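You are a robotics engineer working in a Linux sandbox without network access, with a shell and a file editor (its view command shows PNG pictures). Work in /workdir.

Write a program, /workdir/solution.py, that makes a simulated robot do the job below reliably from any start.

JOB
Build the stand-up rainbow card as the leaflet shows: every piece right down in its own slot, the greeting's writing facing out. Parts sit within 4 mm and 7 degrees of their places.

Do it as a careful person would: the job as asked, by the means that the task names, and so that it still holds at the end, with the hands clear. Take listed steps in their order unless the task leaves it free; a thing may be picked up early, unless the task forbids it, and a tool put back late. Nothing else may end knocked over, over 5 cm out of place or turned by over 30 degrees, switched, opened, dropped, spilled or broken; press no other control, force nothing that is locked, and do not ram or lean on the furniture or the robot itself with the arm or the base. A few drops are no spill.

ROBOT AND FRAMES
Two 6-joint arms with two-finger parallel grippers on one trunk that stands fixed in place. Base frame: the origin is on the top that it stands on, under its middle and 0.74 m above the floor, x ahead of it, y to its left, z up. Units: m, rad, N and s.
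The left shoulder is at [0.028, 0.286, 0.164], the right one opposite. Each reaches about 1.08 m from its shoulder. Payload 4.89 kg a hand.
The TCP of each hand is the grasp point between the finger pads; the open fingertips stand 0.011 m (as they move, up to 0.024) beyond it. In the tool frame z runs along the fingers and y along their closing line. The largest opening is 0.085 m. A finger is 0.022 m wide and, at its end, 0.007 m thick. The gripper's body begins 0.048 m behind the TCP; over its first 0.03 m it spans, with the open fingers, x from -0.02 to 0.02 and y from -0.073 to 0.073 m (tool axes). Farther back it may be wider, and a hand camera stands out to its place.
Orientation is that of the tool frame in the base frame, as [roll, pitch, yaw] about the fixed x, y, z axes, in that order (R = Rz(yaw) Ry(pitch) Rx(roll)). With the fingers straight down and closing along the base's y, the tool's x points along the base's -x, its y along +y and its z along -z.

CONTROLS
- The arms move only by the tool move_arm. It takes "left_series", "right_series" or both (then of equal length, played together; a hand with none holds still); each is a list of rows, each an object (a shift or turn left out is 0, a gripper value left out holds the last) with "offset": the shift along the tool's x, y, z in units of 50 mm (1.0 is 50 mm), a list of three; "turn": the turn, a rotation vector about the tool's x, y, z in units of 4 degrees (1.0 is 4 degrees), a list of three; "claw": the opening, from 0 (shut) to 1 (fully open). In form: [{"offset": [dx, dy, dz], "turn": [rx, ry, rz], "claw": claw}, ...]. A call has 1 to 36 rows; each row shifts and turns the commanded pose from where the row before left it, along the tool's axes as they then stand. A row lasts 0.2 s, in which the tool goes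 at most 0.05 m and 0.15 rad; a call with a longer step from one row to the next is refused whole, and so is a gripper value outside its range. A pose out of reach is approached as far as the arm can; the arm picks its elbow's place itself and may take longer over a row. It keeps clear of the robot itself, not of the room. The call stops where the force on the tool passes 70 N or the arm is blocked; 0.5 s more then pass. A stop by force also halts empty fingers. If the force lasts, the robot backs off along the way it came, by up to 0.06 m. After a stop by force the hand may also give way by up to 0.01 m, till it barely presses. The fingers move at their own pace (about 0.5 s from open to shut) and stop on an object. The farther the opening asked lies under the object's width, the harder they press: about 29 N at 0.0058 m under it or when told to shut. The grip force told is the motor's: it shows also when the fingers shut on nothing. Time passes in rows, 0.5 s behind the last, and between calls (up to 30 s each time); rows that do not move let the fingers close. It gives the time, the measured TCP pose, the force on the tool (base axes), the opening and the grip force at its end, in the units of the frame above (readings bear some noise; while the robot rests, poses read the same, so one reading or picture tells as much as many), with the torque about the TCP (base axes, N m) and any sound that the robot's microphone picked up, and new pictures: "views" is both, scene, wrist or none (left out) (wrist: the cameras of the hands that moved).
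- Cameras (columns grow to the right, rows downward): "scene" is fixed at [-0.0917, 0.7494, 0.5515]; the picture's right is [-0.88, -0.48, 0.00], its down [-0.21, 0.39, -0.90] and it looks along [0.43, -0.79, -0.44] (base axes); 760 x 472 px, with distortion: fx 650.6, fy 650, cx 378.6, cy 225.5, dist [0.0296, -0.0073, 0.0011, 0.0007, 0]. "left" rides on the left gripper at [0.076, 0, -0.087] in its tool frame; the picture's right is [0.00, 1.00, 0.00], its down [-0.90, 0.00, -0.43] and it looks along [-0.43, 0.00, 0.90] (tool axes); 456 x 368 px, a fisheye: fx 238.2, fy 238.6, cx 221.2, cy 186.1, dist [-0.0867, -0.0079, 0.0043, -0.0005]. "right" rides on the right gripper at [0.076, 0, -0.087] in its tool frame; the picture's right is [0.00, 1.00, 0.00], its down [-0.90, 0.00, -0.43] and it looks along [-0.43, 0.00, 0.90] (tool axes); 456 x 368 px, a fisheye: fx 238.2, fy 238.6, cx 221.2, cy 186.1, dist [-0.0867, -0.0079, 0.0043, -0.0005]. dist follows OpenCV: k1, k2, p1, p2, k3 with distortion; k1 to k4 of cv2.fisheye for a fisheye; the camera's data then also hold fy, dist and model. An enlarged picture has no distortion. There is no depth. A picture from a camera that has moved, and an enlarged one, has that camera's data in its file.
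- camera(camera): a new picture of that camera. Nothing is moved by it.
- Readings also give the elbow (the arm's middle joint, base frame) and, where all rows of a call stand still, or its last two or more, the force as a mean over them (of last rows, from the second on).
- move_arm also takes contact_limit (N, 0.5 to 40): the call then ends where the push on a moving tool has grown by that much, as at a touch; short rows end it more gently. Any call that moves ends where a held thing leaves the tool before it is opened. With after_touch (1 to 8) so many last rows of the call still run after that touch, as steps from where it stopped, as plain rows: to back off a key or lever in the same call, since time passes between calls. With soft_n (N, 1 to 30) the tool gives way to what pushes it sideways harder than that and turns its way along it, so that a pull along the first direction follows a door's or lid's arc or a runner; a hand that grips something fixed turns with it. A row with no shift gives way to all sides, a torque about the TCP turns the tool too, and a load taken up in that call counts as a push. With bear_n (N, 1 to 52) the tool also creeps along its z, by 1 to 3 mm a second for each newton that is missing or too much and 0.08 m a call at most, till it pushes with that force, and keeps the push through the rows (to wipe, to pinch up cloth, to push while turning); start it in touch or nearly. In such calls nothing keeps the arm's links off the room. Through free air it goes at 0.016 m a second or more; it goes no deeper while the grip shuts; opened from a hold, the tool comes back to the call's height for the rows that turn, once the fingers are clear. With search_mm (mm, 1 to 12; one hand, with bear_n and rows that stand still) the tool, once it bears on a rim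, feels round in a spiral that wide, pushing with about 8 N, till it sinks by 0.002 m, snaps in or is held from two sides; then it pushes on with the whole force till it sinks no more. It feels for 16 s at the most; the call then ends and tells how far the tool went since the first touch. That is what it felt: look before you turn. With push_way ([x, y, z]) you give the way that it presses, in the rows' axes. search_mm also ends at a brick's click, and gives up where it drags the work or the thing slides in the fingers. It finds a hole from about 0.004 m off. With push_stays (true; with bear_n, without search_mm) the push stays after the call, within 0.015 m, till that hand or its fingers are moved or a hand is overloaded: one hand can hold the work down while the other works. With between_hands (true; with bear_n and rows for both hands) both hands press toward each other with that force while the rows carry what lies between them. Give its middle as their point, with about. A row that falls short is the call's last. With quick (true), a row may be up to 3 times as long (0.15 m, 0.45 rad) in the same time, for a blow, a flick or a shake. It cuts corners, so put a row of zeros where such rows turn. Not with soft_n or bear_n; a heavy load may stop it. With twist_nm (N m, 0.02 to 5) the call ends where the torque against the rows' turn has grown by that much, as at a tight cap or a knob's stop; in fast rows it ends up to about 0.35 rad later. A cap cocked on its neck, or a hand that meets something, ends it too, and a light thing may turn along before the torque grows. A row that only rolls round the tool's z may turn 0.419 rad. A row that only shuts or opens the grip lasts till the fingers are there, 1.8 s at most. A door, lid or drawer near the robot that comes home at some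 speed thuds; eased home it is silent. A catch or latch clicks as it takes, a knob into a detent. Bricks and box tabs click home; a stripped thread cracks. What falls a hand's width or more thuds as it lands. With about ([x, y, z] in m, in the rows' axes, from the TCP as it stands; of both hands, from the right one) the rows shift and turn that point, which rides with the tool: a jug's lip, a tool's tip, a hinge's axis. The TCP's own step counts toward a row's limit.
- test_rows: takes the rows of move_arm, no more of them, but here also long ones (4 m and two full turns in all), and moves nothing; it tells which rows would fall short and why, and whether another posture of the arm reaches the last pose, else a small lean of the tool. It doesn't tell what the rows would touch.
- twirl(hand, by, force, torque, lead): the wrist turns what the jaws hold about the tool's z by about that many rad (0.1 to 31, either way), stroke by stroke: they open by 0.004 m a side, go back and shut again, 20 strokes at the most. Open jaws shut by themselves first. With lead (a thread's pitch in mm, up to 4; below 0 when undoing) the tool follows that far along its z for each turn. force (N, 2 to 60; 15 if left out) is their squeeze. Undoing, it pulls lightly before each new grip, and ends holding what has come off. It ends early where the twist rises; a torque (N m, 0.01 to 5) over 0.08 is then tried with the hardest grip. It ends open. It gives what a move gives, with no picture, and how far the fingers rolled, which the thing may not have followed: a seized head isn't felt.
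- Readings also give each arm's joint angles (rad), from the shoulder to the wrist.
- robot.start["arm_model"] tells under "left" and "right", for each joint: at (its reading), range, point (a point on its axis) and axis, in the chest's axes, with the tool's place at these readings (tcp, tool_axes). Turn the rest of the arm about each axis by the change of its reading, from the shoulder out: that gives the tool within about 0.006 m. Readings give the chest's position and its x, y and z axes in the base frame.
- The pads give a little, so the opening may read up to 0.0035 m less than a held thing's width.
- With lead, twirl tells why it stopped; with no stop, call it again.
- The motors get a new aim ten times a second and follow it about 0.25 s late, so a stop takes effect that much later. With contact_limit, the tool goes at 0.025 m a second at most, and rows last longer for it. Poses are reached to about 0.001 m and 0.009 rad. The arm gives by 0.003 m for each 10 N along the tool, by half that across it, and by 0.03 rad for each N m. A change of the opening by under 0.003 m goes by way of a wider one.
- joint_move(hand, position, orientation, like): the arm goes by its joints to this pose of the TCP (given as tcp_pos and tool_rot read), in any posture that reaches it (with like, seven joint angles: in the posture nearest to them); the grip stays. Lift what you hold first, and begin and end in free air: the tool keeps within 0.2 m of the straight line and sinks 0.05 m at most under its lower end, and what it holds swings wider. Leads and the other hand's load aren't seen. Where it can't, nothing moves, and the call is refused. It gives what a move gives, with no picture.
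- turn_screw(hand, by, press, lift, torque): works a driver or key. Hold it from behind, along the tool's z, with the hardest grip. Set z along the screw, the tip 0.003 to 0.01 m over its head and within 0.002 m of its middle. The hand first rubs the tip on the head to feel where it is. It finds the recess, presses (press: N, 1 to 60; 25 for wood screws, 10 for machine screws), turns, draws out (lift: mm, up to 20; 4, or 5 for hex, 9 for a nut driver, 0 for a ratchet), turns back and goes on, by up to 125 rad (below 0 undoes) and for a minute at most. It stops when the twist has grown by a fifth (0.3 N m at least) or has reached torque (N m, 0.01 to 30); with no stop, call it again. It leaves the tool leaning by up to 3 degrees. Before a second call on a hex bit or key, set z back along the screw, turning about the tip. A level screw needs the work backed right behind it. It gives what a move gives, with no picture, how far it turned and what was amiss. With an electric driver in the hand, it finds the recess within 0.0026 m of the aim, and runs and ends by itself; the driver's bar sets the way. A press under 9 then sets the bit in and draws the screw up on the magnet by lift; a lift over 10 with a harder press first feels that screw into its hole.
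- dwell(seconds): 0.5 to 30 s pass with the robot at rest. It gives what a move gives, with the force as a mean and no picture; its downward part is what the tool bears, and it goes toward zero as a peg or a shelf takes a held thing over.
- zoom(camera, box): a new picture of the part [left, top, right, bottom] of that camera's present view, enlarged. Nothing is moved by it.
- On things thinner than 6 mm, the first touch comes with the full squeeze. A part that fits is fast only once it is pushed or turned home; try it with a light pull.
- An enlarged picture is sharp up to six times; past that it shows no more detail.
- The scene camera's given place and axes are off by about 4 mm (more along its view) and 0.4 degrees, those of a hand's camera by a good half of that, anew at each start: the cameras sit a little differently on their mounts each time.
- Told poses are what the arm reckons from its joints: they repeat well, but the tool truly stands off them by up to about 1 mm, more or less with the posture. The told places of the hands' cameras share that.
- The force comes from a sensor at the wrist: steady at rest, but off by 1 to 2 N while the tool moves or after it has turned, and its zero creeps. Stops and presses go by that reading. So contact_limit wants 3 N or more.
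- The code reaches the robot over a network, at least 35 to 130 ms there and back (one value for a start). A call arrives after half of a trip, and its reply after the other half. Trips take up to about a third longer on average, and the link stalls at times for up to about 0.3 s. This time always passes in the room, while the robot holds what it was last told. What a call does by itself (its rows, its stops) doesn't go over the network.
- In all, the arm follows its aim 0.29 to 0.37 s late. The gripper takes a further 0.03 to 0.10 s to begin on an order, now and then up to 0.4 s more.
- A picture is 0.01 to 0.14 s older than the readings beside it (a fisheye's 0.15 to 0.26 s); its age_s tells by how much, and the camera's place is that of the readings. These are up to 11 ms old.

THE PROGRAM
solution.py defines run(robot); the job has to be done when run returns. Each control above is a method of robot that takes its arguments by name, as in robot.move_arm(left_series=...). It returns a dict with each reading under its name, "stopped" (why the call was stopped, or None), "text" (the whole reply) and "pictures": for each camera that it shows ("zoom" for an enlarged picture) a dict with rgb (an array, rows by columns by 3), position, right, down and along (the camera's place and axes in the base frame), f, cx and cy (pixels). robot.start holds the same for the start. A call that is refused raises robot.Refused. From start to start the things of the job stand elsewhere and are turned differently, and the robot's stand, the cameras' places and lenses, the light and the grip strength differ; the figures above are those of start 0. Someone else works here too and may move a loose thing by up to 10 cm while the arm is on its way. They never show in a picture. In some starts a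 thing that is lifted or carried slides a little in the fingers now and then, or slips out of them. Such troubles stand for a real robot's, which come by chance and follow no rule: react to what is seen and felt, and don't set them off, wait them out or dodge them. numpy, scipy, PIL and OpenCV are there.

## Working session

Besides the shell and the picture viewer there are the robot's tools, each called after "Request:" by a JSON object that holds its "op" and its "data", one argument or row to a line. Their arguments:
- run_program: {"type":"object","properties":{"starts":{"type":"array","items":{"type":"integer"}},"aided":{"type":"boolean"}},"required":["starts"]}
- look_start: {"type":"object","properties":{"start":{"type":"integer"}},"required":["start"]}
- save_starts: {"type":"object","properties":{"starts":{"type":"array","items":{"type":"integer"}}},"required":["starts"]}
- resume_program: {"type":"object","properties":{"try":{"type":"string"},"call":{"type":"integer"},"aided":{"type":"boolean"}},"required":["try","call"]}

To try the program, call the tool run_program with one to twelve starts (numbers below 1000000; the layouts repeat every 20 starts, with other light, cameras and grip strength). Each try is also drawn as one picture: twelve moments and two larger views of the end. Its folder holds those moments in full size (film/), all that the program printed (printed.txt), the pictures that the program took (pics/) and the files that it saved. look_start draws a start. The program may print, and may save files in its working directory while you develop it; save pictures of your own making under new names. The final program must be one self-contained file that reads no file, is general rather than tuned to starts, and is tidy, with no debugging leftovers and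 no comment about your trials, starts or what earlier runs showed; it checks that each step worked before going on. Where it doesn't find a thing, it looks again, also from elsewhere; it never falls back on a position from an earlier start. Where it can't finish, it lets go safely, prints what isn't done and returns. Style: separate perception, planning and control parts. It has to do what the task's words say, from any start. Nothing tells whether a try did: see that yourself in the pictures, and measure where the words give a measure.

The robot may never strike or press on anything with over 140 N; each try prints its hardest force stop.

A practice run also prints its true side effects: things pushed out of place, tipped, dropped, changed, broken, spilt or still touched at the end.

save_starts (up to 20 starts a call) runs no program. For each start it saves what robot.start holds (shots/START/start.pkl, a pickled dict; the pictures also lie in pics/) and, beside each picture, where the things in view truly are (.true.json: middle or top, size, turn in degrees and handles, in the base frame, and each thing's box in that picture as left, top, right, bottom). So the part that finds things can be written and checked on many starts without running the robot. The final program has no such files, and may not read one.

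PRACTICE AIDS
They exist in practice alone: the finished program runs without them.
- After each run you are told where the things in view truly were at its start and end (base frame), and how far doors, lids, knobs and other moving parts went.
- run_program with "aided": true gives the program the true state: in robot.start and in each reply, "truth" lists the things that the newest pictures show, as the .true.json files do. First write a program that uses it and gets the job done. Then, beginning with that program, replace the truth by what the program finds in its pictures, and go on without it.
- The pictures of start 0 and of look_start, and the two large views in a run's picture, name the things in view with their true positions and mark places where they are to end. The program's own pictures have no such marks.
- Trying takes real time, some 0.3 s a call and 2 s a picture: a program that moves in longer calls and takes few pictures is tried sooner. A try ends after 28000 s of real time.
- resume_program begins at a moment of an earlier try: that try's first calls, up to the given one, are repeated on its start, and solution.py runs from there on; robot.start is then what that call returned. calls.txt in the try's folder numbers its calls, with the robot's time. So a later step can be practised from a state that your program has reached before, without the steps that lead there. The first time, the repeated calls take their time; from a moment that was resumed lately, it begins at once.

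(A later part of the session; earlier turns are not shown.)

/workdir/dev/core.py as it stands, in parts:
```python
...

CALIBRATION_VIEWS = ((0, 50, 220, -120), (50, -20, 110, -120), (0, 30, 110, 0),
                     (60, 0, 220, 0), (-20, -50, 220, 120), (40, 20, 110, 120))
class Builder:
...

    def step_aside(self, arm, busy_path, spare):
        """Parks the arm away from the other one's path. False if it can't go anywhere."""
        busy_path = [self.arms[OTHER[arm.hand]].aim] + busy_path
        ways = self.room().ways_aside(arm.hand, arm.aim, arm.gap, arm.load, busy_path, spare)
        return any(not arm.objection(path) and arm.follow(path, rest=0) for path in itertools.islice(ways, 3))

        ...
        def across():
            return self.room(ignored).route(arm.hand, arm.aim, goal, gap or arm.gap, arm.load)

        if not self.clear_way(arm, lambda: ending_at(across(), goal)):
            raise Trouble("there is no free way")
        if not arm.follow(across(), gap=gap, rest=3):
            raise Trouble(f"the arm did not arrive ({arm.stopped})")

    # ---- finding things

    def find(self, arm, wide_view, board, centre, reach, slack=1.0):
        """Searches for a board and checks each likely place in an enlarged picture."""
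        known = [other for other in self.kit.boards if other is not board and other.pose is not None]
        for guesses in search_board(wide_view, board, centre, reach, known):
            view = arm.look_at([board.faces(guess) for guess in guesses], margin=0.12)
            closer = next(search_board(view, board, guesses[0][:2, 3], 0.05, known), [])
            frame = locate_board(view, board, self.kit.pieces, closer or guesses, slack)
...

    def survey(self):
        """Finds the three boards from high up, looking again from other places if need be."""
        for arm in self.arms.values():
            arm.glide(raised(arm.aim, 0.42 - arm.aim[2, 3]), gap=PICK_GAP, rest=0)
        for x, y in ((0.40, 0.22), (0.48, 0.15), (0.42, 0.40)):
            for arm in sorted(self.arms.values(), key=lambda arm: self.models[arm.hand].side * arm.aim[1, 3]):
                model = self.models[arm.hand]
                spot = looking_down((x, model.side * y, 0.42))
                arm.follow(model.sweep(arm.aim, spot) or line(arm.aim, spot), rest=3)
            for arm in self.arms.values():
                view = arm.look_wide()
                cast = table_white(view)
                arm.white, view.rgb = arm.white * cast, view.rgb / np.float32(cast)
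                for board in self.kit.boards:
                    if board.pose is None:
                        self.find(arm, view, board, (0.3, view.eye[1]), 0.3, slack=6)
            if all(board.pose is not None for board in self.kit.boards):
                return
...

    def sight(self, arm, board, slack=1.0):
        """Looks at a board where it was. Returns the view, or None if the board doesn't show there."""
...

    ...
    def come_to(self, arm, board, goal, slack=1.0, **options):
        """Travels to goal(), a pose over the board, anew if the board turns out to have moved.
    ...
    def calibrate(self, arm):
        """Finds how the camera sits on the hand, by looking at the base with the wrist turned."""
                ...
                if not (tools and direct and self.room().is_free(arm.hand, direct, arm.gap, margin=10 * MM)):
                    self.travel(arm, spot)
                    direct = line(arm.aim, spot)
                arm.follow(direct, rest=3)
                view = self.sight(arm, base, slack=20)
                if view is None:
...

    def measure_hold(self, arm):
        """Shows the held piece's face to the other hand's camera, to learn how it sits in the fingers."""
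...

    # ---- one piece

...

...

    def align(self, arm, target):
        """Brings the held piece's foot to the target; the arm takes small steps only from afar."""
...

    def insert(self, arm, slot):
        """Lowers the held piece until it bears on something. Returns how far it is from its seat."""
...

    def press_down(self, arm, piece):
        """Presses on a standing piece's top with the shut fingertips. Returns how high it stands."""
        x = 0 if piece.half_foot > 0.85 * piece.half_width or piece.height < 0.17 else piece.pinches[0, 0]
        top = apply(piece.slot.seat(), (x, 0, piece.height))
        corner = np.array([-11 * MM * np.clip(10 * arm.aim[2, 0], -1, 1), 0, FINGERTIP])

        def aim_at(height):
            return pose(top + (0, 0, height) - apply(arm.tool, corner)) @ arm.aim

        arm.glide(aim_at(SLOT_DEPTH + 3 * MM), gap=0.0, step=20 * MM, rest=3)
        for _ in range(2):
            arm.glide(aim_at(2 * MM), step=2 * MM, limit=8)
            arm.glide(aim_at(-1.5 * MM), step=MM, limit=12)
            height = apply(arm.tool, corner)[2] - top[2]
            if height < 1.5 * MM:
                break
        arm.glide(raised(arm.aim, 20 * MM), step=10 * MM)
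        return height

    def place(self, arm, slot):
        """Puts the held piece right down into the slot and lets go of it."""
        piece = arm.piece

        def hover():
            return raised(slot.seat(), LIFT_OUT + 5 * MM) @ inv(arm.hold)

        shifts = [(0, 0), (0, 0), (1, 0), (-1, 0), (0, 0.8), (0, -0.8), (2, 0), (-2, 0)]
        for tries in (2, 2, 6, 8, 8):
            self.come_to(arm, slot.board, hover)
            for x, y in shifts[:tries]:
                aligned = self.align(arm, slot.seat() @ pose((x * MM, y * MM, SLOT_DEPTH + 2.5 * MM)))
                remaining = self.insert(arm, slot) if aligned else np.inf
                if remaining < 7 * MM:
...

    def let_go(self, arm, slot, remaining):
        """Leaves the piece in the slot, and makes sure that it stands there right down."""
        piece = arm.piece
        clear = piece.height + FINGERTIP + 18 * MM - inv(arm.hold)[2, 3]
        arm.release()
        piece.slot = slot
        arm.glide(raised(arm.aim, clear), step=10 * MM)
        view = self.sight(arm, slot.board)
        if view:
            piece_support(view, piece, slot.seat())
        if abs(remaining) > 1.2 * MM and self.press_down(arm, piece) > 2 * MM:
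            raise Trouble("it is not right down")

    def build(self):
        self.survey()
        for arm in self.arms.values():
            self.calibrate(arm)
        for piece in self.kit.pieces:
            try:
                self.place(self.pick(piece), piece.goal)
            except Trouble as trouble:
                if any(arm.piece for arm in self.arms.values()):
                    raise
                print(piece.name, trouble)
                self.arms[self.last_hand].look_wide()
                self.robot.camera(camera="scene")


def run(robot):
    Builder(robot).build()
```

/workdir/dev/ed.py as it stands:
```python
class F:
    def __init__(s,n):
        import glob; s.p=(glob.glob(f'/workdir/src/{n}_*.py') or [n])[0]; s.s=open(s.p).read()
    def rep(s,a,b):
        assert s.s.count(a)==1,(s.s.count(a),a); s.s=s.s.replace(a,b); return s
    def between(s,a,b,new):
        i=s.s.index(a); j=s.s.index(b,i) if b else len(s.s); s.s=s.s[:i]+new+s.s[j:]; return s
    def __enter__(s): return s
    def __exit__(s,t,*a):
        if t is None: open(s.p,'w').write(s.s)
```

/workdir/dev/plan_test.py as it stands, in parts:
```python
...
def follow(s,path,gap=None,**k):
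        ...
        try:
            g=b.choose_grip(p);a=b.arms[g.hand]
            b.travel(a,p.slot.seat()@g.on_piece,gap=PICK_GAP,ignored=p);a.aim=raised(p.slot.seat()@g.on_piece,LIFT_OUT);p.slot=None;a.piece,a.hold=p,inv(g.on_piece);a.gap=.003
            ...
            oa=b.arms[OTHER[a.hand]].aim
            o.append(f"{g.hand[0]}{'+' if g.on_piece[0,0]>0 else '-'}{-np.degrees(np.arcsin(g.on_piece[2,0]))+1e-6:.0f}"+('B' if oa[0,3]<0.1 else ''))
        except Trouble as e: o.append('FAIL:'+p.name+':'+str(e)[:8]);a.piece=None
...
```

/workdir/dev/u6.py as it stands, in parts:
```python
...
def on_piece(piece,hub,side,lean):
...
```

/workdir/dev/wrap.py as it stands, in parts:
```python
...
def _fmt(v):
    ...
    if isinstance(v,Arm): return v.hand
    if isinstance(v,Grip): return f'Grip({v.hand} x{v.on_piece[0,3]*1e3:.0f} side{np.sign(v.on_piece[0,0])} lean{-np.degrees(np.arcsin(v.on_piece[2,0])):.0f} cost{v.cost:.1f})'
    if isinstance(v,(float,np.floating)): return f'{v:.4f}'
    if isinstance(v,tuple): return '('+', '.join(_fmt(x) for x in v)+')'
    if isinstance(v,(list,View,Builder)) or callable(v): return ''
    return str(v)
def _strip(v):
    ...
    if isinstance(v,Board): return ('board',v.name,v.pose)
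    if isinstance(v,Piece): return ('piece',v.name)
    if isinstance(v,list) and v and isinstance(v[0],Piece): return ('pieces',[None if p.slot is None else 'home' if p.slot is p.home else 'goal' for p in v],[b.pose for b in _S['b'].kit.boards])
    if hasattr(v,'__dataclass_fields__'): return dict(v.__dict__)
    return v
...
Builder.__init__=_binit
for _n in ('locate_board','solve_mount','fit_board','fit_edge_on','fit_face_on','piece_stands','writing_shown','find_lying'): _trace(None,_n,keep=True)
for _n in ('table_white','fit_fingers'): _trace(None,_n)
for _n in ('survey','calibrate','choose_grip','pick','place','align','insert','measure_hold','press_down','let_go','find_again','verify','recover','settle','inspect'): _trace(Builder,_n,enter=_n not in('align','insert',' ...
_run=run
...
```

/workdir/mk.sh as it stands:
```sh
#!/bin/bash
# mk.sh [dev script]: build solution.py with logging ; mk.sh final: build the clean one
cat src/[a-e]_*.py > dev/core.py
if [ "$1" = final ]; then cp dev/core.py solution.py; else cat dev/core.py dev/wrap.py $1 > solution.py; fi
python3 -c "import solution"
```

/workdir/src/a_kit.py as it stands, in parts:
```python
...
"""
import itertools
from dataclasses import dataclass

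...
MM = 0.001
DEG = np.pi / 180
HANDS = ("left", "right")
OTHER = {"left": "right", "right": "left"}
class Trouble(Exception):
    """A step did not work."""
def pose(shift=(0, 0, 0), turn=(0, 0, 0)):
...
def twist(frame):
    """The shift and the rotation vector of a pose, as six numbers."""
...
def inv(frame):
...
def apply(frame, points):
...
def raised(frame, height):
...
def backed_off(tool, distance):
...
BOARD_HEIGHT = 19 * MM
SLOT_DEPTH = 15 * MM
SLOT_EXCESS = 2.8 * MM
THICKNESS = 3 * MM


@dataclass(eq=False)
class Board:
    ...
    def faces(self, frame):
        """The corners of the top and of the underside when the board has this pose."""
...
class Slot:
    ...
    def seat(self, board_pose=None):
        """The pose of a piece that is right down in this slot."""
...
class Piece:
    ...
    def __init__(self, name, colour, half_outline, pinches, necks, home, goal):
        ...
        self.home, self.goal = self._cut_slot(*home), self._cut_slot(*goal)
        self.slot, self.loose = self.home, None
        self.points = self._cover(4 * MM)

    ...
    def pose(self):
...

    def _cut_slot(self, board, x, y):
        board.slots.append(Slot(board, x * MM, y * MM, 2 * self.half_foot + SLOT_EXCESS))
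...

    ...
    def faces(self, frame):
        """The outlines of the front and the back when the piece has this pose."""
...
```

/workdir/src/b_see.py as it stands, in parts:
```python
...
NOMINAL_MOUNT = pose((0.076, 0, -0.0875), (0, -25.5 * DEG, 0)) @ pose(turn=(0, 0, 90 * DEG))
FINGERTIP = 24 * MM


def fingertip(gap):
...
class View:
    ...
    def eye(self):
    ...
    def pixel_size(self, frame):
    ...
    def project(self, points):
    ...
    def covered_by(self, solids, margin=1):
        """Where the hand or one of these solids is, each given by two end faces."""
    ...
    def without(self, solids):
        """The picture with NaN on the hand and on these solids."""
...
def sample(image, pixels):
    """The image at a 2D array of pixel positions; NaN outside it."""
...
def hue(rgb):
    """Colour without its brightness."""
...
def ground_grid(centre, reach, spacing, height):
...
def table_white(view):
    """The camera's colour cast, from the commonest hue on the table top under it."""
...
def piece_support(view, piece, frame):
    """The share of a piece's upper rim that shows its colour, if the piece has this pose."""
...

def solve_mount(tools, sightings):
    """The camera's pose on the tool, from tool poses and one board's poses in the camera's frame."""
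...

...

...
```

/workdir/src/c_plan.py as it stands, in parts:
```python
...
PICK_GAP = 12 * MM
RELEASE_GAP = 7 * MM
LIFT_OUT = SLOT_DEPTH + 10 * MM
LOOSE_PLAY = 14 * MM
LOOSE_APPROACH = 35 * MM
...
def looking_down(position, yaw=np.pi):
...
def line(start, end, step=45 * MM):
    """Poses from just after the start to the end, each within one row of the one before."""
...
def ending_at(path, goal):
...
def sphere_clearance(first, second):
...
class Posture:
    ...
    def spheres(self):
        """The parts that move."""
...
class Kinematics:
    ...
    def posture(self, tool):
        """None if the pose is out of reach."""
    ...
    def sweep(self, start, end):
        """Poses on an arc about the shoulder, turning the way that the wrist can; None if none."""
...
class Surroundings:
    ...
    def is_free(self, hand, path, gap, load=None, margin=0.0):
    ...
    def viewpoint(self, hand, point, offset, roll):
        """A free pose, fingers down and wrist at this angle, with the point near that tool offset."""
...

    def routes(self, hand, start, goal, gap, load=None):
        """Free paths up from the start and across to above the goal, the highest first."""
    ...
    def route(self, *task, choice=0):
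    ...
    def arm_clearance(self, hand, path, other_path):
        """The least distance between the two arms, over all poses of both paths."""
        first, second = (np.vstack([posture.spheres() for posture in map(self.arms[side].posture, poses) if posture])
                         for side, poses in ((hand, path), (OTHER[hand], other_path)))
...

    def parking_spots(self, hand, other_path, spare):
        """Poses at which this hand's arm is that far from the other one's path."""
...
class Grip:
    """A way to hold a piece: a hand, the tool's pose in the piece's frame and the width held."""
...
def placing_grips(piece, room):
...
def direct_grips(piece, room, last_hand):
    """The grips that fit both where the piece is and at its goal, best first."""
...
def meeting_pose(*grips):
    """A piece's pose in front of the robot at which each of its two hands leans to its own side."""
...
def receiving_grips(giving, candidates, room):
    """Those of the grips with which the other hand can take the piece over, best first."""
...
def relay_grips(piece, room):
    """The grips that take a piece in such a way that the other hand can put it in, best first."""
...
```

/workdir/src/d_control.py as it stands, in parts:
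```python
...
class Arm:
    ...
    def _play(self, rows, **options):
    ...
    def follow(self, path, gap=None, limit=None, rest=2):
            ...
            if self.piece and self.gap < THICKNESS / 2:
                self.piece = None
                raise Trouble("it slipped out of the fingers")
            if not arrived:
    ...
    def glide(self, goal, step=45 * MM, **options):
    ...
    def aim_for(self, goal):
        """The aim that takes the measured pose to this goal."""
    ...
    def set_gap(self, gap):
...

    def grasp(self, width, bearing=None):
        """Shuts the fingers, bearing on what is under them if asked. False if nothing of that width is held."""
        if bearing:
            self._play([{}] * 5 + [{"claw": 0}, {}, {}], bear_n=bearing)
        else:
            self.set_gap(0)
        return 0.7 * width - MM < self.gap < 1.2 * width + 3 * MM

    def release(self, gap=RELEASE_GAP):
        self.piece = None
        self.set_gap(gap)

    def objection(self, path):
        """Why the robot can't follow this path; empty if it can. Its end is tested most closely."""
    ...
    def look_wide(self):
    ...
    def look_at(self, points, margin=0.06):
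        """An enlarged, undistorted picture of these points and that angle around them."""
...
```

```bash
cd /workdir && python3 - <<'E'
import sys; sys.path.insert(0,'dev')
from ed import F
with F('a') as f:
    f.rep("import itertools\n","import contextlib\nimport itertools\n")
    f.rep("self.slot, self.loose = self.home, None","self.slot, self.loose, self.last_known = self.home, None, None")
    f.rep('''    def _cut_slot(''','''    def lose(self, last_known):
        self.slot, self.loose, self.last_known = None, None, last_known

    def _cut_slot(''')
    f.rep("THICKNESS = 3 * MM\n","THICKNESS = 3 * MM\nHALF_TURN = pose(turn=(0, 0, np.pi))\n")
with F('b') as f:
    f.rep('''def solve_mount(''','''def ink_share(view, frame):
    """How much of the banner's face toward the camera is covered with dark writing."""
    y = np.copysign(THICKNESS / 2, apply(inv(frame), view.eye)[1])
    x, z = np.meshgrid(np.linspace(-36, 36, 150) * MM, np.linspace(21, 33, 25) * MM)
    shade = sample(view.without([]), view.project(apply(frame, np.dstack([x, np.full_like(x, y), z])))).sum(axis=-1)
    shade = shade[np.isfinite(shade)]
    return np.mean(shade < 0.72 * np.percentile(shade, 75)) if len(shade) else 0.0


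def colour_map(view, piece, kit):
    """For each pixel, from 0 to 1, how much it looks like this loose piece."""
    rgb = cv2.GaussianBlur(view.rgb, (0, 0), 0.7) + 2
    wanted = hue(piece.colour)

    def distinct(colour):
        return np.linalg.norm(hue(colour) - wanted) > 0.07

    rivals = filter(distinct, [np.ones(3)] + [thing.colour for thing in kit.boards + kit.pieces])
    own, *others = (np.linalg.norm(hue(rgb) - hue(colour), axis=-1) for colour in (piece.colour, *rivals))
    nearest = np.min(others, axis=0)
    likely = np.clip(0.5 + 2 * (nearest - own) / (nearest + own), 0, 1)
    if not distinct(np.ones(3)):
        paleness = np.clip(rgb.min(axis=-1), 1, 255)
        window = 2 * int(min(0.07 * view.focal[0] / view.eye[2], 100)) + 1
        likely *= np.clip(5 * (paleness / cv2.medianBlur(paleness.astype(np.uint8), window) - 1.15), 0, 1)
    standing = kit.standing()
    hidden = view.covered_by(other.faces(other.pose) for other in standing)
    likely[hidden] = np.maximum(likely[hidden], UNSEEN)
    likely[view.covered_by((other.faces(other.pose) for other in standing if not distinct(other.colour)), 3)] = UNSEEN
    return likely.astype(np.float32)


def colour_patches(view, piece, kit, far_end):
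    """The middles and areas of the patches that have a piece's colour, on the table up to x = far_end."""
    spacing = 2 * MM
    grid = ground_grid(piece.last_known[:2, 3], 0.45, spacing, BOARD_HEIGHT)
    shown = sample(colour_map(view, piece, kit), view.project(grid)) > 0.55
    shown &= (grid[..., 0] > -0.03) & (grid[..., 0] < far_end)
    labels, count = ndimage.label(ndimage.binary_dilation(shown, iterations=4))
    areas = ndimage.sum_labels(shown, labels, range(1, count + 1)) * spacing ** 2
    return [(grid[shown & (labels == k + 1)].mean(axis=0), areas[k]) for k in np.flatnonzero(areas > 1e-4)]


def fit_loose(views, piece, kit, centre):
    """The pose of a piece that lies or leans anyhow near this point, and how well it fits (0 to 1).

    Random poses are scored by the piece's colour just inside and outside its outline in all views,
    and the best of them are improved in ever smaller steps.
    """
    rng = np.random.default_rng(0)
    maps = [colour_map(view, piece, kit) for view in views]
    rim, normals = piece.rim((piece.height + piece.half_width) / 16)

    def seen(images, points):
        return np.array([np.nan_to_num(sample(image, view.project(points)), nan=UNSEEN)
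                         for view, image in zip(views, images)])

    def scores(turns, shifts, blur):
        images = [cv2.GaussianBlur(image, (0, 0), blur / view.pixel_size(pose(centre)))
                  for view, image in zip(views, maps)]
        points = np.vstack([rim - 1.2 * MM * normals, rim + (0.2 * MM + 2 * blur) * normals]) - middle
        placed = points @ turns.as_matrix().swapaxes(1, 2) + shifts[:, None]
        inside, outside = seen(images, placed).reshape(len(views), len(shifts), 2, -1).mean(axis=(0, 3)).T
        return inside - outside - 20 * np.maximum(-placed[:, :len(rim), 2].min(axis=1), 0)

    cells = np.vstack([ground_grid(centre, 0.12, 3 * MM, z) for z in np.arange(2, 150, 6) * MM])
    evidence = seen(maps, cells).prod(axis=0) + 1e-6
    cells, middle, count = cells[evidence > 0.5 * evidence.max()], rim.mean(axis=0), 30000
    tilts = rng.normal(90, np.resize((10, 60), count))
    turns = Rotation.from_euler("yxz", np.c_[rng.uniform(0, 360, count), tilts, rng.uniform(0, 360, count)], True)
    shifts = rng.choice(cells, count) - turns.apply(rng.choice(piece.points, count) - middle)
    score = scores(turns, shifts, 5 * MM)
    for step, kept in zip(np.geomspace(6, 0.2, 24) * MM, np.geomspace(200, 3, 24).astype(int)):
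        parents = np.repeat(np.argsort(-score)[:kept], 60)
        change = rng.normal(0, step, (len(parents), 6)) * np.tile(np.linspace(0, 1.5, 60), kept)[:, None]
        turns = Rotation.from_rotvec(change[:, 3:] * (2, 2, 1) / rim.std(axis=0).max()) * turns[parents]
        shifts = shifts[parents] + change[:, :3] * (1, 1, 2)
        score = scores(turns, shifts, max(0.7 * step, 0.5 * MM))
        best = score.reshape(kept, 60).argmax(axis=1) + 60 * np.arange(kept)
        turns, shifts, score = turns[best], shifts[best], score[best]
    best = score.argmax()
    return pose(shifts[best], turns[best].as_rotvec()) @ pose(-middle), score[best]


def solve_mount(''')
    f.rep("FINGERTIP = 24 * MM\n","FINGERTIP = 24 * MM\nUNSEEN = 0.35\n")
with F('c') as f:
    f.rep('''    def routes(self''','''    def table_spots(self, hand, tool, gap, load):
        """Poses, turned like this one, that hold the load just over a free part of the table."""
        lowest = apply(tool @ load[1], load[0].points)[:, 2].min()
        low, high = self.things[:, :2].min(axis=0), self.things[:, :2].max(axis=0)
        for x, y in itertools.product(*np.linspace(high, low, 12).T):
            spot = pose((x - tool[0, 3], y - tool[1, 3], 25 * MM - lowest)) @ tool
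            if self.tree.query((x, y, 0))[0] > 0.05 and self.is_free(hand, line(raised(spot, 0.15), spot), gap, load):
                yield spot

    def routes(self''')
    f.between('''        first, second = (np.vstack([posture.spheres()''','''    def parking_spots''','''        first, second = ([posture.spheres() for posture in map(self.arms[side].posture, poses) if posture]
                         for side, poses in ((hand, path), (OTHER[hand], other_path)))
        return sphere_clearance(np.vstack(first), np.vstack(second)) if first and second else np.inf

''')
with F('d') as f:
    f.rep('''                self.piece = None
                raise Trouble("it slipped''','''                self.piece.lose(self.tool @ self.hold)
                self.piece = None
                raise Trouble("it slipped''')
with F('e') as f:
    f.rep('''CALIBRATION_VIEWS =''','''ATTEMPTS = 7
OVERVIEWS = ((0.40, 0.22), (0.48, 0.15), (0.42, 0.40))
CALIBRATION_VIEWS =''')
    f.between('    def step_aside','    # ---- finding things','''    def park(self, arm, spots):
        """Takes the arm to the first of these poses that it can get to. False if there is none."""
        room = self.room()
        for spot in spots:
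            path = room.route(arm.hand, arm.aim, spot, arm.gap, arm.load)
            if path and not arm.objection(path):
                return arm.follow(path, rest=0)
        return False

    def withdraw(self, arm):
        return self.park(arm, self.room().parking_spots(arm.hand, [self.arms[OTHER[arm.hand]].aim], 0.03))

    def clear_way(self, arm, goal, gap, ignored=None, onward=()):
        """A route to above the goal from which the arm can go down and onward; None if there is none.

        The other arm is parked if it is in the way.
        """
        other, room = self.arms[OTHER[arm.hand]], self.room(ignored)
        choice, spares = 0, [0.03, 0.06, 0.10]
        for _ in range(6):
            path = room.route(arm.hand, arm.aim, goal, gap, arm.load, choice=choice)
            if path is None:
                break
            whole = [*ending_at(path, goal), *onward]
            if room.arm_clearance(arm.hand, whole, [other.aim]) < spares[0]:
                spots = room.parking_spots(other.hand, whole, spares[0])
                if spots and not self.park(other, spots) and self.withdraw(arm):
                    self.park(other, spots)
                    continue
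            objection = arm.objection(whole)
            if not objection:
                return path
            if "other arm" in objection and len(spares) > 1:
                del spares[0]
            else:
                choice += 1
        return None

    def travel(self, arm, goal, gap=None, ignored=None):
        """Goes to above the goal."""
        path = self.clear_way(arm, goal, gap or arm.gap, ignored)
        if path is None:
            raise Trouble("there is no free way")
        if not arm.follow(path, gap=gap, rest=3):
            raise Trouble(f"the arm did not arrive ({arm.stopped})")

    def go_to(self, arm, goal, gap=None):
        """Goes right to the goal. False if there is none, or no way to it."""
        path = goal is not None and self.clear_way(arm, goal, gap or arm.gap)
        return bool(path) and arm.follow(ending_at(path, goal), gap=gap, rest=3)

''')
    f.between('    def survey','    def sight','''    def overview(self, x, y):
        """Takes both hands high over the table, y to each side, and yields each arm with its view."""
        for arm in sorted(self.arms.values(), key=lambda arm: self.models[arm.hand].side * arm.aim[1, 3]):
            model = self.models[arm.hand]
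            up, spot = raised(arm.aim, 0.42 - arm.aim[2, 3]), looking_down((x, model.side * y, 0.42))
            if all(board.pose is not None for board in self.kit.boards):
                self.go_to(arm, spot, PICK_GAP)
            else:
                arm.follow(line(arm.aim, up) + (model.sweep(up, spot) or line(up, spot)), gap=PICK_GAP, rest=3)
        for arm in self.arms.values():
            yield arm, arm.look_wide()

    def survey(self):
        """Finds the three boards from high up, looking again from other places if need be."""
        for place in OVERVIEWS:
            for arm, view in self.overview(*place):
                cast = table_white(view)
                arm.white, view.rgb = arm.white * cast, view.rgb / np.float32(cast)
                for board in self.kit.boards:
                    if board.pose is None:
                        self.find(arm, view, board, (0.3, view.eye[1]), 0.3, slack=6)
            if all(board.pose is not None for board in self.kit.boards):
                return
        raise Trouble("not found: " + ", ".join(board.name for board in self.kit.boards if board.pose is None))

''')
    f.rep('''                    self.travel(arm, spot)
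                    direct = line(arm.aim, spot)
                arm.follow(direct, rest=3)
''','''                    direct = ending_at(self.clear_way(arm, spot, arm.gap), spot)
                if not (direct and arm.follow(direct, rest=3)):
                    continue
''')
    f.between('    # ---- one piece','    def align','''    def views_around(self, point):
        """Enlarged pictures of a place from three sides."""
        views = []
        for hand in sorted(HANDS, key=lambda hand: abs(np.linalg.norm(point - self.models[hand].origin) - 0.45)):
            for roll in (-120, 0, 120):
                spot = self.room().viewpoint(hand, point, (0.03, 0.11, 0.23), roll * DEG)
                if len(views) < 3 and self.go_to(self.arms[hand], spot):
                    views.append(self.arms[hand].look_at(ground_grid(point, 0.12, 0.12, point[2])))
        return views

    def find_fallen(self, piece):
        """Searches for a lost piece, from several places if need be, and notes where it is."""
        def promise(patch):
            return min(patch[1], 1e-3) / (0.1 + np.linalg.norm(patch[0][:2] - piece.last_known[:2, 3]))

        for place in OVERVIEWS:
            patches = [patch for _, view in self.overview(*place)
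                       for patch in colour_patches(view, piece, self.kit, self.room().leaflet_foot)]
            for _ in range(2):
                if not patches:
                    break
                point = max(patches, key=promise)[0]
                patches = [patch for patch in patches if np.linalg.norm(patch[0] - point) > 0.08]
                views = self.views_around(point)
                frame, score = fit_loose(views, piece, self.kit, point) if len(views) > 1 else (None, 0)
                if score > 0.4:
                    return piece.found(frame)
        raise Trouble("it has fallen and is not seen")

    # ---- taking a piece

    def choose_grip(self, piece, tried):
        """The best grip not yet tried, and whether it can put the piece in without the other hand."""
        room = self.room(ignored=piece)

        def untried_first(grips):
            return sorted(grips, key=lambda grip: sum(
                grip.hand == old.hand and np.allclose(grip.on_piece, old.on_piece) for old in tried))

        for grip in untried_first(direct_grips(piece, room, self.last_hand)):
            taken, placed = piece.pose @ grip.on_piece, piece.goal.seat() @ grip.on_piece
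            carry = ending_at(room.route(grip.hand, taken, placed, THICKNESS, (piece, inv(grip.on_piece))), placed)
            if carry and self.clear_way(self.arms[grip.hand], taken, PICK_GAP, piece, [taken] * 2 + carry):
                return grip, True
        for grip in untried_first(itertools.islice(relay_grips(piece, room), 8)):
            if self.clear_way(self.arms[grip.hand], piece.pose @ grip.on_piece, grip.width + LOOSE_PLAY, piece):
                return grip, False
        raise Trouble("no hand can take it there")

    def grasp_standing(self, arm, piece, grip):
        """Pinches a piece that stands in a slot. Returns the tool's pose at which it did."""
        def pinch():
            return piece.pose @ grip.on_piece

        clear = piece.height + FINGERTIP + 12 * MM - grip.on_piece[2, 3]
        self.come_to(arm, piece.slot.board, lambda: raised(pinch(), clear), gap=PICK_GAP, ignored=piece)
        above = raised(pinch(), clear - 5 * MM)
        if not arm.follow([arm.aim_for(tool) for tool in [above] + line(above, pinch(), 5 * MM)], limit=4):
            raise Trouble("the fingers met something")
        tool = arm.tool
        arm.grasp(THICKNESS)
        return tool

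    def grasp_fallen(self, arm, piece, grip):
        """Pinches a loose piece; by its edges, with the fingertips on what it lies on."""
        by_edges = grip.width > THICKNESS
        pinch = piece.pose @ grip.on_piece
        if not self.go_to(arm, backed_off(pinch, LOOSE_APPROACH), grip.width + LOOSE_PLAY):
            raise Trouble("there is no free way")
        arrived = (arm.glide(backed_off(pinch, 6 * MM), step=4 * MM, limit=4, rest=0)
                   and arm.glide(backed_off(pinch, -8 * MM * by_edges), step=1.5 * MM, limit=4))
        if (inv(pinch) @ arm.tool)[2, 3] < -6 * MM:
            raise Trouble("the fingers met something")
        arm.grasp(grip.width, bearing=3 if by_edges and not arrived else None)
        return arm.tool

    def pick(self, piece, grip):
        """Takes a piece and lifts it clear. Returns the arm that holds it."""
        arm, slot, rest = self.arms[grip.hand], piece.slot, piece.pose
        self.last_hand = grip.hand
        tool = (self.grasp_standing if slot else self.grasp_fallen)(arm, piece, grip)
        error = twist(inv(piece.pose @ grip.on_piece) @ tool)
        arm.piece, arm.hold = piece, inv(grip.on_piece @ pose(error[:3] * (1, 0, 1), error[3:] * (0, 1, 0)))
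        piece.lose(rest)
        if not arm.glide(raised(arm.aim, LIFT_OUT), step=4 * MM, limit=8, rest=0):
            arm.glide(tool, step=2 * MM, limit=12)
            arm.release(grip.width + 6 * MM)
            piece.slot = slot
            raise Trouble("it does not come free")
        return arm

    def hand_over(self, giver):
        """Passes the held piece to the other hand, in a grip that can put it in. Returns that arm."""
        piece, taker, room = giver.piece, self.arms[OTHER[giver.hand]], self.room()
        giving, gap = Grip(giver.hand, inv(giver.hold), giver.gap), THICKNESS + 2 * LOOSE_PLAY
        for grip in receiving_grips(giving, placing_grips(piece, room), room):
            meeting, load = meeting_pose(giving, grip), (piece, inv(grip.on_piece))
            pinch = meeting @ grip.on_piece
            waiting = backed_off(pinch, 0.14)
            if not (room.route(taker.hand, pinch, piece.goal.seat() @ grip.on_piece, THICKNESS, load)
                    and self.go_to(taker, waiting, gap) and self.go_to(giver, meeting @ giving.on_piece)
                    and np.allclose(taker.aim, waiting, atol=0.02) and not taker.objection(line(waiting, pinch))):
                continue
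            if taker.glide(backed_off(pinch, LOOSE_APPROACH)) and taker.glide(pinch, step=4 * MM, limit=4):
                with contextlib.suppress(Trouble):
                    taker.grasp(THICKNESS)
                    giver.release(giver.gap + LOOSE_PLAY)
                    taker.piece, taker.hold = load
            empty = giver if taker.piece else taker
            empty.glide(backed_off(empty.aim, 0.14))
            if taker.piece:
                self.measure_hold(taker)
                return taker
        raise Trouble("it could not be passed to the other hand")

    # ---- putting a piece in

''')
    f.between('    def press_down','    def place','''    def press_down(self, arm, piece):
        """Presses on a standing piece's top with the shut fingertips, and feels that it is right down."""
        top = apply(piece.pose, (0, 0, piece.height))
        corner = np.array([-11 * MM * np.clip(10 * arm.aim[2, 0], -1, 1), 0, FINGERTIP])

        def aim_at(height):
            return pose(top + (0, 0, height) - apply(arm.tool, corner)) @ arm.aim

        if not arm.glide(aim_at(SLOT_DEPTH + 3 * MM), gap=0.0, step=20 * MM, rest=3):
            raise Trouble("the hand does not get over it")
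        for force in (6, 14):
            touched = not (arm.glide(aim_at(2 * MM), step=2 * MM, limit=force)
                           and arm.glide(aim_at(-6 * MM), step=MM, limit=force))
            down = touched and abs(apply(arm.tool, corner)[2] - top[2]) < 2 * MM
            arm.glide(aim_at(SLOT_DEPTH + 3 * MM), step=10 * MM)
            if down:
                return
        raise Trouble("it is not right down")

    def press_again(self, piece):
        """Presses a piece that is in its slot down from straight above."""
        for grip in placing_grips(piece, self.room(ignored=piece)):
            def above():
                return raised(piece.pose @ grip.on_piece, piece.height + 0.045 - grip.on_piece[2, 3])

            arm = self.arms[grip.hand]
            if self.clear_way(arm, above(), RELEASE_GAP):
                self.come_to(arm, piece.slot.board, above, gap=RELEASE_GAP)
                return self.press_down(arm, piece)
        raise Trouble("no hand can press it down")

''')
    f.rep("LIFT_OUT + 5 * MM) @","LIFT_OUT + 12 * MM) @")
    f.between('    def let_go',None,'''    def let_go(self, arm, slot, remaining):
        """Leaves the piece in the slot. Unless it was felt and is seen right down, it is pressed down."""
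        piece, pinch = arm.piece, apply(inv(arm.hold), (0, 0, FINGERTIP))
        clear = piece.height + FINGERTIP + 18 * MM - inv(arm.hold)[2, 3]
        arm.release()
        piece.slot = slot
        arm.glide(raised(arm.aim, clear), step=10 * MM)
        if slot is piece.goal:
            view = self.sight(arm, slot.board)
            felt = abs(remaining) < 1.2 * MM and abs(pinch[0]) < 40 * MM
            if not (felt and view and piece_support(view, piece, piece.pose) > 0.6):
                self.press_down(arm, piece)

    def check_writing(self):
        """Looks at the banner's faces. If the writing shows at the back, the banner has to come out."""
        banner = self.kit.banner
        for side, hand, yaw in itertools.product((-1, 1), (self.last_hand, OTHER[self.last_hand]), (0, np.pi)):
            arm = self.arms[hand]
            heading = np.arctan2(arm.aim[1, 0], arm.aim[0, 0]) + yaw
            if not self.go_to(arm, looking_down(apply(banner.pose, (0, side * 0.1, 0.13)), heading)):
                continue
            view = self.sight(arm, self.kit.base)
            if view and ink_share(arm.look_at(banner.faces(banner.pose)), banner.pose) > 0.05:
                if side > 0:
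                    banner.slot, banner.loose = None, banner.pose @ HALF_TURN
                return
        print("The banner's writing could not be made out.")

    def lay_down(self, arm):
        """Lowers the held piece onto a free part of the table and lets go of it."""
        spots = self.room().table_spots(arm.hand, arm.aim, arm.gap, arm.load)
        any(self.go_to(arm, spot) for spot in itertools.islice(spots, 5))
        lowest = apply(arm.tool @ arm.hold, arm.piece.points)[:, 2].min()
        arm.glide(raised(arm.aim, -lowest), step=3 * MM, limit=4)
        arm.piece.lose(arm.tool @ arm.hold)
        arm.release(arm.gap + LOOSE_PLAY)
        arm.glide(raised(arm.aim, 0.06), step=10 * MM)

    # ---- the whole card

    def empty_hands(self):
        """Puts what a hand still holds back into its rack, or else on the table."""
        for arm in self.arms.values():
            with contextlib.suppress(Trouble):
                if arm.piece:
                    self.place(arm, arm.piece.home)
            with contextlib.suppress(Trouble):
                if arm.piece:
                    self.lay_down(arm)

    def install(self, piece):
        """Gets one piece into its slot, beginning again from where it is when a step goes wrong."""
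        tried = []
        for attempt in range(ATTEMPTS):
            try:
                if piece.pose is None:
                    self.find_fallen(piece)
                if piece.slot is piece.goal:
                    self.press_again(piece)
                else:
                    grip, direct = self.choose_grip(piece, tried)
                    tried.append(grip)
                    arm = self.pick(piece, grip)
                    self.place(arm if direct else self.hand_over(arm), piece.goal)
                if piece is self.kit.banner:
                    self.check_writing()
                if piece.slot is piece.goal:
                    return
            except Trouble as trouble:
                print(f"The {piece.name}: {trouble}.")
                self.empty_hands()
                if piece.pose is not None and (attempt % 2 or not piece.slot):
                    piece.lose(piece.pose)
        raise Trouble(f"the {piece.name} could not be put in")

    def build(self):
        to_do = list(self.kit.pieces)
        try:
            self.survey()
            for arm in self.arms.values():
                self.calibrate(arm)
            while to_do:
                self.install(to_do[0])
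                del to_do[0]
        except Trouble as trouble:
            print(f"Stopped: {trouble}. Not done: {', '.join(piece.name for piece in to_do)}.")
        else:
            print("The card is built.")
        if all(board.pose is not None for board in self.kit.boards):
            for hand in (self.last_hand, OTHER[self.last_hand]):
                self.withdraw(self.arms[hand])


def run(robot):
    Builder(robot).build()
''')
with F('a') as f:
    f.rep('''    def _cut_slot(''','''    def found(self, frame):
        """Notes where a lost piece is; its two faces look alike, so it counts as turned the least."""
        frame = max(frame, frame @ HALF_TURN, key=lambda each: np.sum(each[:3, :3] * self.last_known[:3, :3]))
        self.slot, self.loose = None, frame
        for slot, tolerance in ((self.home, 4 * MM), (self.goal, 8 * MM)):
            if np.abs(apply(inv(slot.seat()) @ frame, self.points) - self.points).max() < tolerance:
                self.slot = slot

    def _cut_slot(''')
with F('d') as f:
    f.between('    def grasp','    def release','''    def grasp(self, width, bearing=None):
        """Shuts the fingers on something of this width, bearing with that force on what is under them."""
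        opening = self.gap
        if bearing:
            self._play([{}] * 5 + [{"claw": 0}, {}, {}], bear_n=bearing)
            self.aim = self.tool
        else:
            self.set_gap(0)
        if not 0.8 * width - MM < self.gap < 1.2 * width + 3 * MM:
            self.set_gap(opening)
            raise Trouble("the fingers did not close on it")

''')
with F('dev/wrap.py') as f:
    f.rep(" cost{v.cost:.1f})"," w{v.width*1e3:.0f})")
    f.rep("'piece_stands','writing_shown','find_lying'","'ink_share','fit_loose','colour_patches'")
    f.rep("'verify','recover','settle','inspect'","'find_fallen','hand_over','lay_down','press_again','check_writing','withdraw'")
    f.rep("    if hasattr(v,'__dataclass_fields__')","    if isinstance(v,Kit): return _strip(v.pieces)\n    if isinstance(v,list) and v and isinstance(v[0],View): return [_strip(x) for x in v]\n    if hasattr(v,'__dataclass_fields__')")
    f.rep("return ('piece',v.name)","return ('piece',v.name,v.last_known)")
    f.rep("(list,View,Builder)","(list,View,Builder,Kit)")
with F('dev/plan_test.py') as f:
    f.rep("g=b.choose_grip(p)","g,direct=b.choose_grip(p,[])")
    f.rep("+('B' if","+('' if direct else 'RELAY')+('B' if")
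E
./mk.sh; (python3 dev/plan_test.py 0 1 2 3 4 5 6 7 8 9 > /tmp/p1.txt & python3 dev/plan_test.py 10 11 12 13 14 15 16 17 18 19 > /tmp/p2.txt; wait) 2>&1 | tail; cat /tmp/p1.txt /tmp/p2.txt
```

```text
0 l+0 r-4 l--4 r+0 r-0 l+0 l+0 l--33 l--40 r+0 r+0 r+0 r+3 l+0 712 10
1 l+0 l+-4 l--4 r+15B r+0 r+0 r-0 l+-33 l+-40 r+0 r+0 r+0 r+3 l+0 845 10
2 r+-15 r+-4 l+4 r+0 r+0 r-0 l+0 l--33 l--40 r+0 r+0 r+0 r+3 l+0 662 9
3 l+0 r+-4 l+4 r+0B r+0 r+0 r+0 l+-33 l+-40 r+0 r+0 r-0 r--3 l+0 893 10
4 l+0 l+-4 l--4 l+15 l+15 l+0 l-0 l--33 l--40 r-0 r-0 r-0 r--3 l+0 732 9
5 r+0 r+-4 l--4 r+0 r+0 r-0 l+0 l--33 l--40 r+0 r+0 r+0 r+3 l+0 714 10
6 r+0 r+-4 l--4 r+0 r+0 r-0 l-0 l--33 l--40 r+0 r+0 r+0 r+3 l-0 482 6
7 l+0 l+-4 r+31 l+0 l-0 l-0 l-0 l--33 l--40 r+0 r+0 r+0 r+3 l+0 628 8
8 l+0 l+-4 l-21 l+0 l+0 l+0 l-0 l+33 l--40B r+0 r+0 r+0 r+3 l+0 535 7
9 l+-25 l+-4 l--4 l+15 l+0 l+0 l+0 l--33 l--40 r+0 r+0 r+0 r+3 l+0 738 8
10 l+0 r+-4 l+-21 r+0 r+0 l+0 l-0 l-33 l-40 r+0 r+0 r+0 r+3 l+0 507 8
11 l+0 r+-4 l--4 r+0 r+0 r+0 l+0 l+-40 l+-40 r+0 r+0 r+0 r+3 l+0 836 10
12 l+0 r+-4 l--4 r+0 r+0 r+0 l+0 r--33 l-40 r+0 r+0 r+0 r+3 l+0 820 10
13 r+0 r+-4 r+4 r+0 r-0 r+0 l-0 l--33 l--40 r+0 r+0 r+0 r+3 l-0 440 7
14 l+0 l+-4 l--4 l+15 l--15 l+0 l-0 l--33 l--40 r+0 r+0 r+0 r+3 l+0 629 8
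15 r+0B r+-4B r+-21B r+15B r+15B r+15B l--40 l--33 l-40 r+0 r+0 r+0 r+3 l+0 491 7
16 l+0 r+-4 r+-21 r+0 r+0 l+0 l+0 l--33 l--40 r+0 r+0 r+0 r+3 l+0 679 10
17 l+0 r-4 l--4 r+0 r+0 l+0 l+0 l--33 l-40 r+0 r+0 r+0 r+3 l+0 791 10
18 r+0 r+-4 r+21 r+0 r+15 r+15 l-0 l--33 l--40 r+0 r+0 r+0 r+3 l-0 499 7
19 r+0 r-4 r--4 r-0 r-0 r-0 l-0 l-33 l-40 r-0 r-0 r-0 r--3 l+0 681 7
```

```bash
cd /workdir; ls; wc -l src/*.py; cat mk.sh; cat dev/wrap.py; cat dev/ev.sh
```

```text
dev
mk.sh
pics
runs
shots
show_truth.py
solution.py
src
src_018
start0
  266 src/a_kit.py
  441 src/b_see.py
  373 src/c_plan.py
  126 src/d_control.py
  491 src/e_job.py
 1697 total
#!/bin/bash
# mk.sh [dev script]: build solution.py with logging ; mk.sh final: build the clean one
cat src/[a-e]_*.py > dev/core.py
if [ "$1" = final ]; then cp dev/core.py solution.py; else cat dev/core.py dev/wrap.py $1 > solution.py; fi
python3 -c "import solution"


# ---------------- development logging (not part of the final program)
import pickle as _pk, traceback as _tb, time as _tm
_LOG=[];_TXT=[];_S={'n':0,'t':0,'depth':0}
np.set_printoptions(suppress=True,linewidth=220,precision=2)
def _say(*a): _TXT.append(f"[{_S['n']} {_S['t']}] "+' '.join(str(x) for x in a))
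class _Robot:
    def __init__(s,r): s._r=r; s.start=r.start; s.Refused=r.Refused
    def __getattr__(s,name):
        f=getattr(s._r,name)
        def call(**k):
            _S['n']+=1
            t0=_tm.time();s0=_S['t'];r=f(**k);_S.setdefault('real',[]).append((name,r.get('time_s',s0)-s0,_tm.time()-t0))
            _S['t']=r.get('time_s',_S['t'])
            for p in r['pictures'].values(): p['call']=_S['n']
            _LOG.append(('call',_S['n'],name,k,{a:b for a,b in r.items() if a not in('pictures',)}))
            if name=='move_arm':
                h='left' if 'left_series' in k else 'right'
                snd=[l for l in r['text'].split('\n') if 'sound' in l or 'heard' in l or 'short' in l]
                _say('   move',h[0],len(k[h+'_series']),k.get('contact_limit',''),np.array(r[h+'_tcp_pos'])*1e3,'F',r.get(h+'_mean force',r[h+'_force']),'gap',r[h+'_finger_gap'],r[h+'_finger_force'],(r['stopped'] or '').replace('the force on the tool changed by as much as was asked; the commanded pose now lies on the row\'s line, as far along as the tool got','TOUCH'),*snd)
            if name=='test_rows' and 'fall short' in r['text']: _say('   TEST',r['text'][:200])
            return r
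        return call
def _fmt(v):
    if isinstance(v,np.ndarray) and v.shape==(4,4): return str(twist(v)*1e3)
    if isinstance(v,(Piece,Board)): return v.name
    if isinstance(v,Slot): return v.board.name
    if isinstance(v,Arm): return v.hand
    if isinstance(v,Grip): return f'Grip({v.hand} x{v.on_piece[0,3]*1e3:.0f} side{np.sign(v.on_piece[0,0])} lean{-np.degrees(np.arcsin(v.on_piece[2,0])):.0f} w{v.width*1e3:.0f})'
    if isinstance(v,(float,np.floating)): return f'{v:.4f}'
    if isinstance(v,tuple): return '('+', '.join(_fmt(x) for x in v)+')'
    if isinstance(v,(list,View,Builder,Kit)) or callable(v): return ''
    return str(v)
def _strip(v):
    if isinstance(v,View): return ('view',v.call,v.pose,v.white_,v.tool,v.gap,v.held)
    if isinstance(v,Board): return ('board',v.name,v.pose)
    if isinstance(v,Piece): return ('piece',v.name,v.last_known)
    if isinstance(v,list) and v and isinstance(v[0],Piece): return ('pieces',[None if p.slot is None else 'home' if p.slot is p.home else 'goal' for p in v],[b.pose for b in _S['b'].kit.boards])
    if isinstance(v,Kit): return _strip(v.pieces)
    if isinstance(v,list) and v and isinstance(v[0],View): return [_strip(x) for x in v]
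    if hasattr(v,'__dataclass_fields__'): return dict(v.__dict__)
    return v
def _trace(owner,name,keep=False,enter=False):
    f=getattr(owner,name,None) if owner else globals().get(name)
    if f is None: return
    def g(*a,**k):
        if enter: _say('>',name,*[_fmt(x) for x in a])
        rec=[_strip(x) for x in a] if keep else None
        t0=_tm.process_time()
        try: r=f(*a,**k)
        except Trouble as e:
            _say('!',name,repr(e)); raise
        if keep: _LOG.append(('fn',_S['n'],name,rec,k,_strip(r)))
        if name=='fit_edge_on': _say('  edge_on',twist(inv(a[2])@r)*1e3); return r
        if name=='fit_fingers': _say('  fingers',twist(inv(a[1])@r)*1e3); return r
        if name=='fit_face_on': _say('  face_on',twist(inv(a[3])@r[0])*1e3,r[1]); return r
        if not(enter and r is None): _say(' ',name,*[_fmt(x) for x in a if isinstance(x,(Piece,Board))],'->',_fmt(r),'cpu %.1f'%(_tm.process_time()-t0))
        return r
    setattr(owner,name,g) if owner else globals().__setitem__(name,g)
_vi=View.__init__
def _vinit(s,picture,frame,white,*a,**k):
    _vi(s,picture,frame,white,*a,**k); s.call=picture.get('call',0); s.white_=white
View.__init__=_vinit
_bi=Builder.__init__
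def _binit(s,r): _bi(s,r); _S['b']=s
Builder.__init__=_binit
for _n in ('locate_board','solve_mount','fit_board','fit_edge_on','fit_face_on','ink_share','fit_loose','colour_patches'): _trace(None,_n,keep=True)
for _n in ('table_white','fit_fingers'): _trace(None,_n)
for _n in ('survey','calibrate','choose_grip','pick','place','align','insert','measure_hold','press_down','let_go','find_again','find_fallen','hand_over','lay_down','press_again','check_writing','withdraw'): _trace(Builder,_n,enter=_n not in('align','insert','choose_grip'))
_run=run
def run(robot):
    t0=_tm.time()
    try:
        (globals().get('_dev') or _run)(_Robot(robot))
    except Exception:
        _say(_tb.format_exc()); print(_tb.format_exc()[-150:])
    finally:
        _say('real',round(_tm.time()-t0),{n:np.sum([(1,b,c) for a,b,c in _S.get('real',[]) if a==n],axis=0) for n in('move_arm','zoom','camera','test_rows')})
        open('trace.txt','w').write('\n'.join(_TXT)+'\n'); _pk.dump(_LOG,open('log.pkl','wb'))
#!/bin/bash
# unusual events of runs
for d in "$@"; do echo "== $d"; grep -E "insert -> (-0.00[2-9]|0.00[2-9]|0.01|0.02|inf)|face_on|press_down.*->|align -> F|> find_again|^\[.*! |TEST|> (recover|hand_over|regrip|put_back)|heard|sound" runs/$d/trace.txt | sed -E 's/ cpu.*//; s/ [0-9.]+\]/]/; s/TEST (.).*\(row [0-9]+: ([^;]*);.*/T\1:\2/; s/the arm would meet the //; s/ at its end.*//; s/([0-9]\.[0-9]{4})[0-9]+/\1/; s/  */ /g' | cut -c1-110 | tr '\n' ';' ; echo; done
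```

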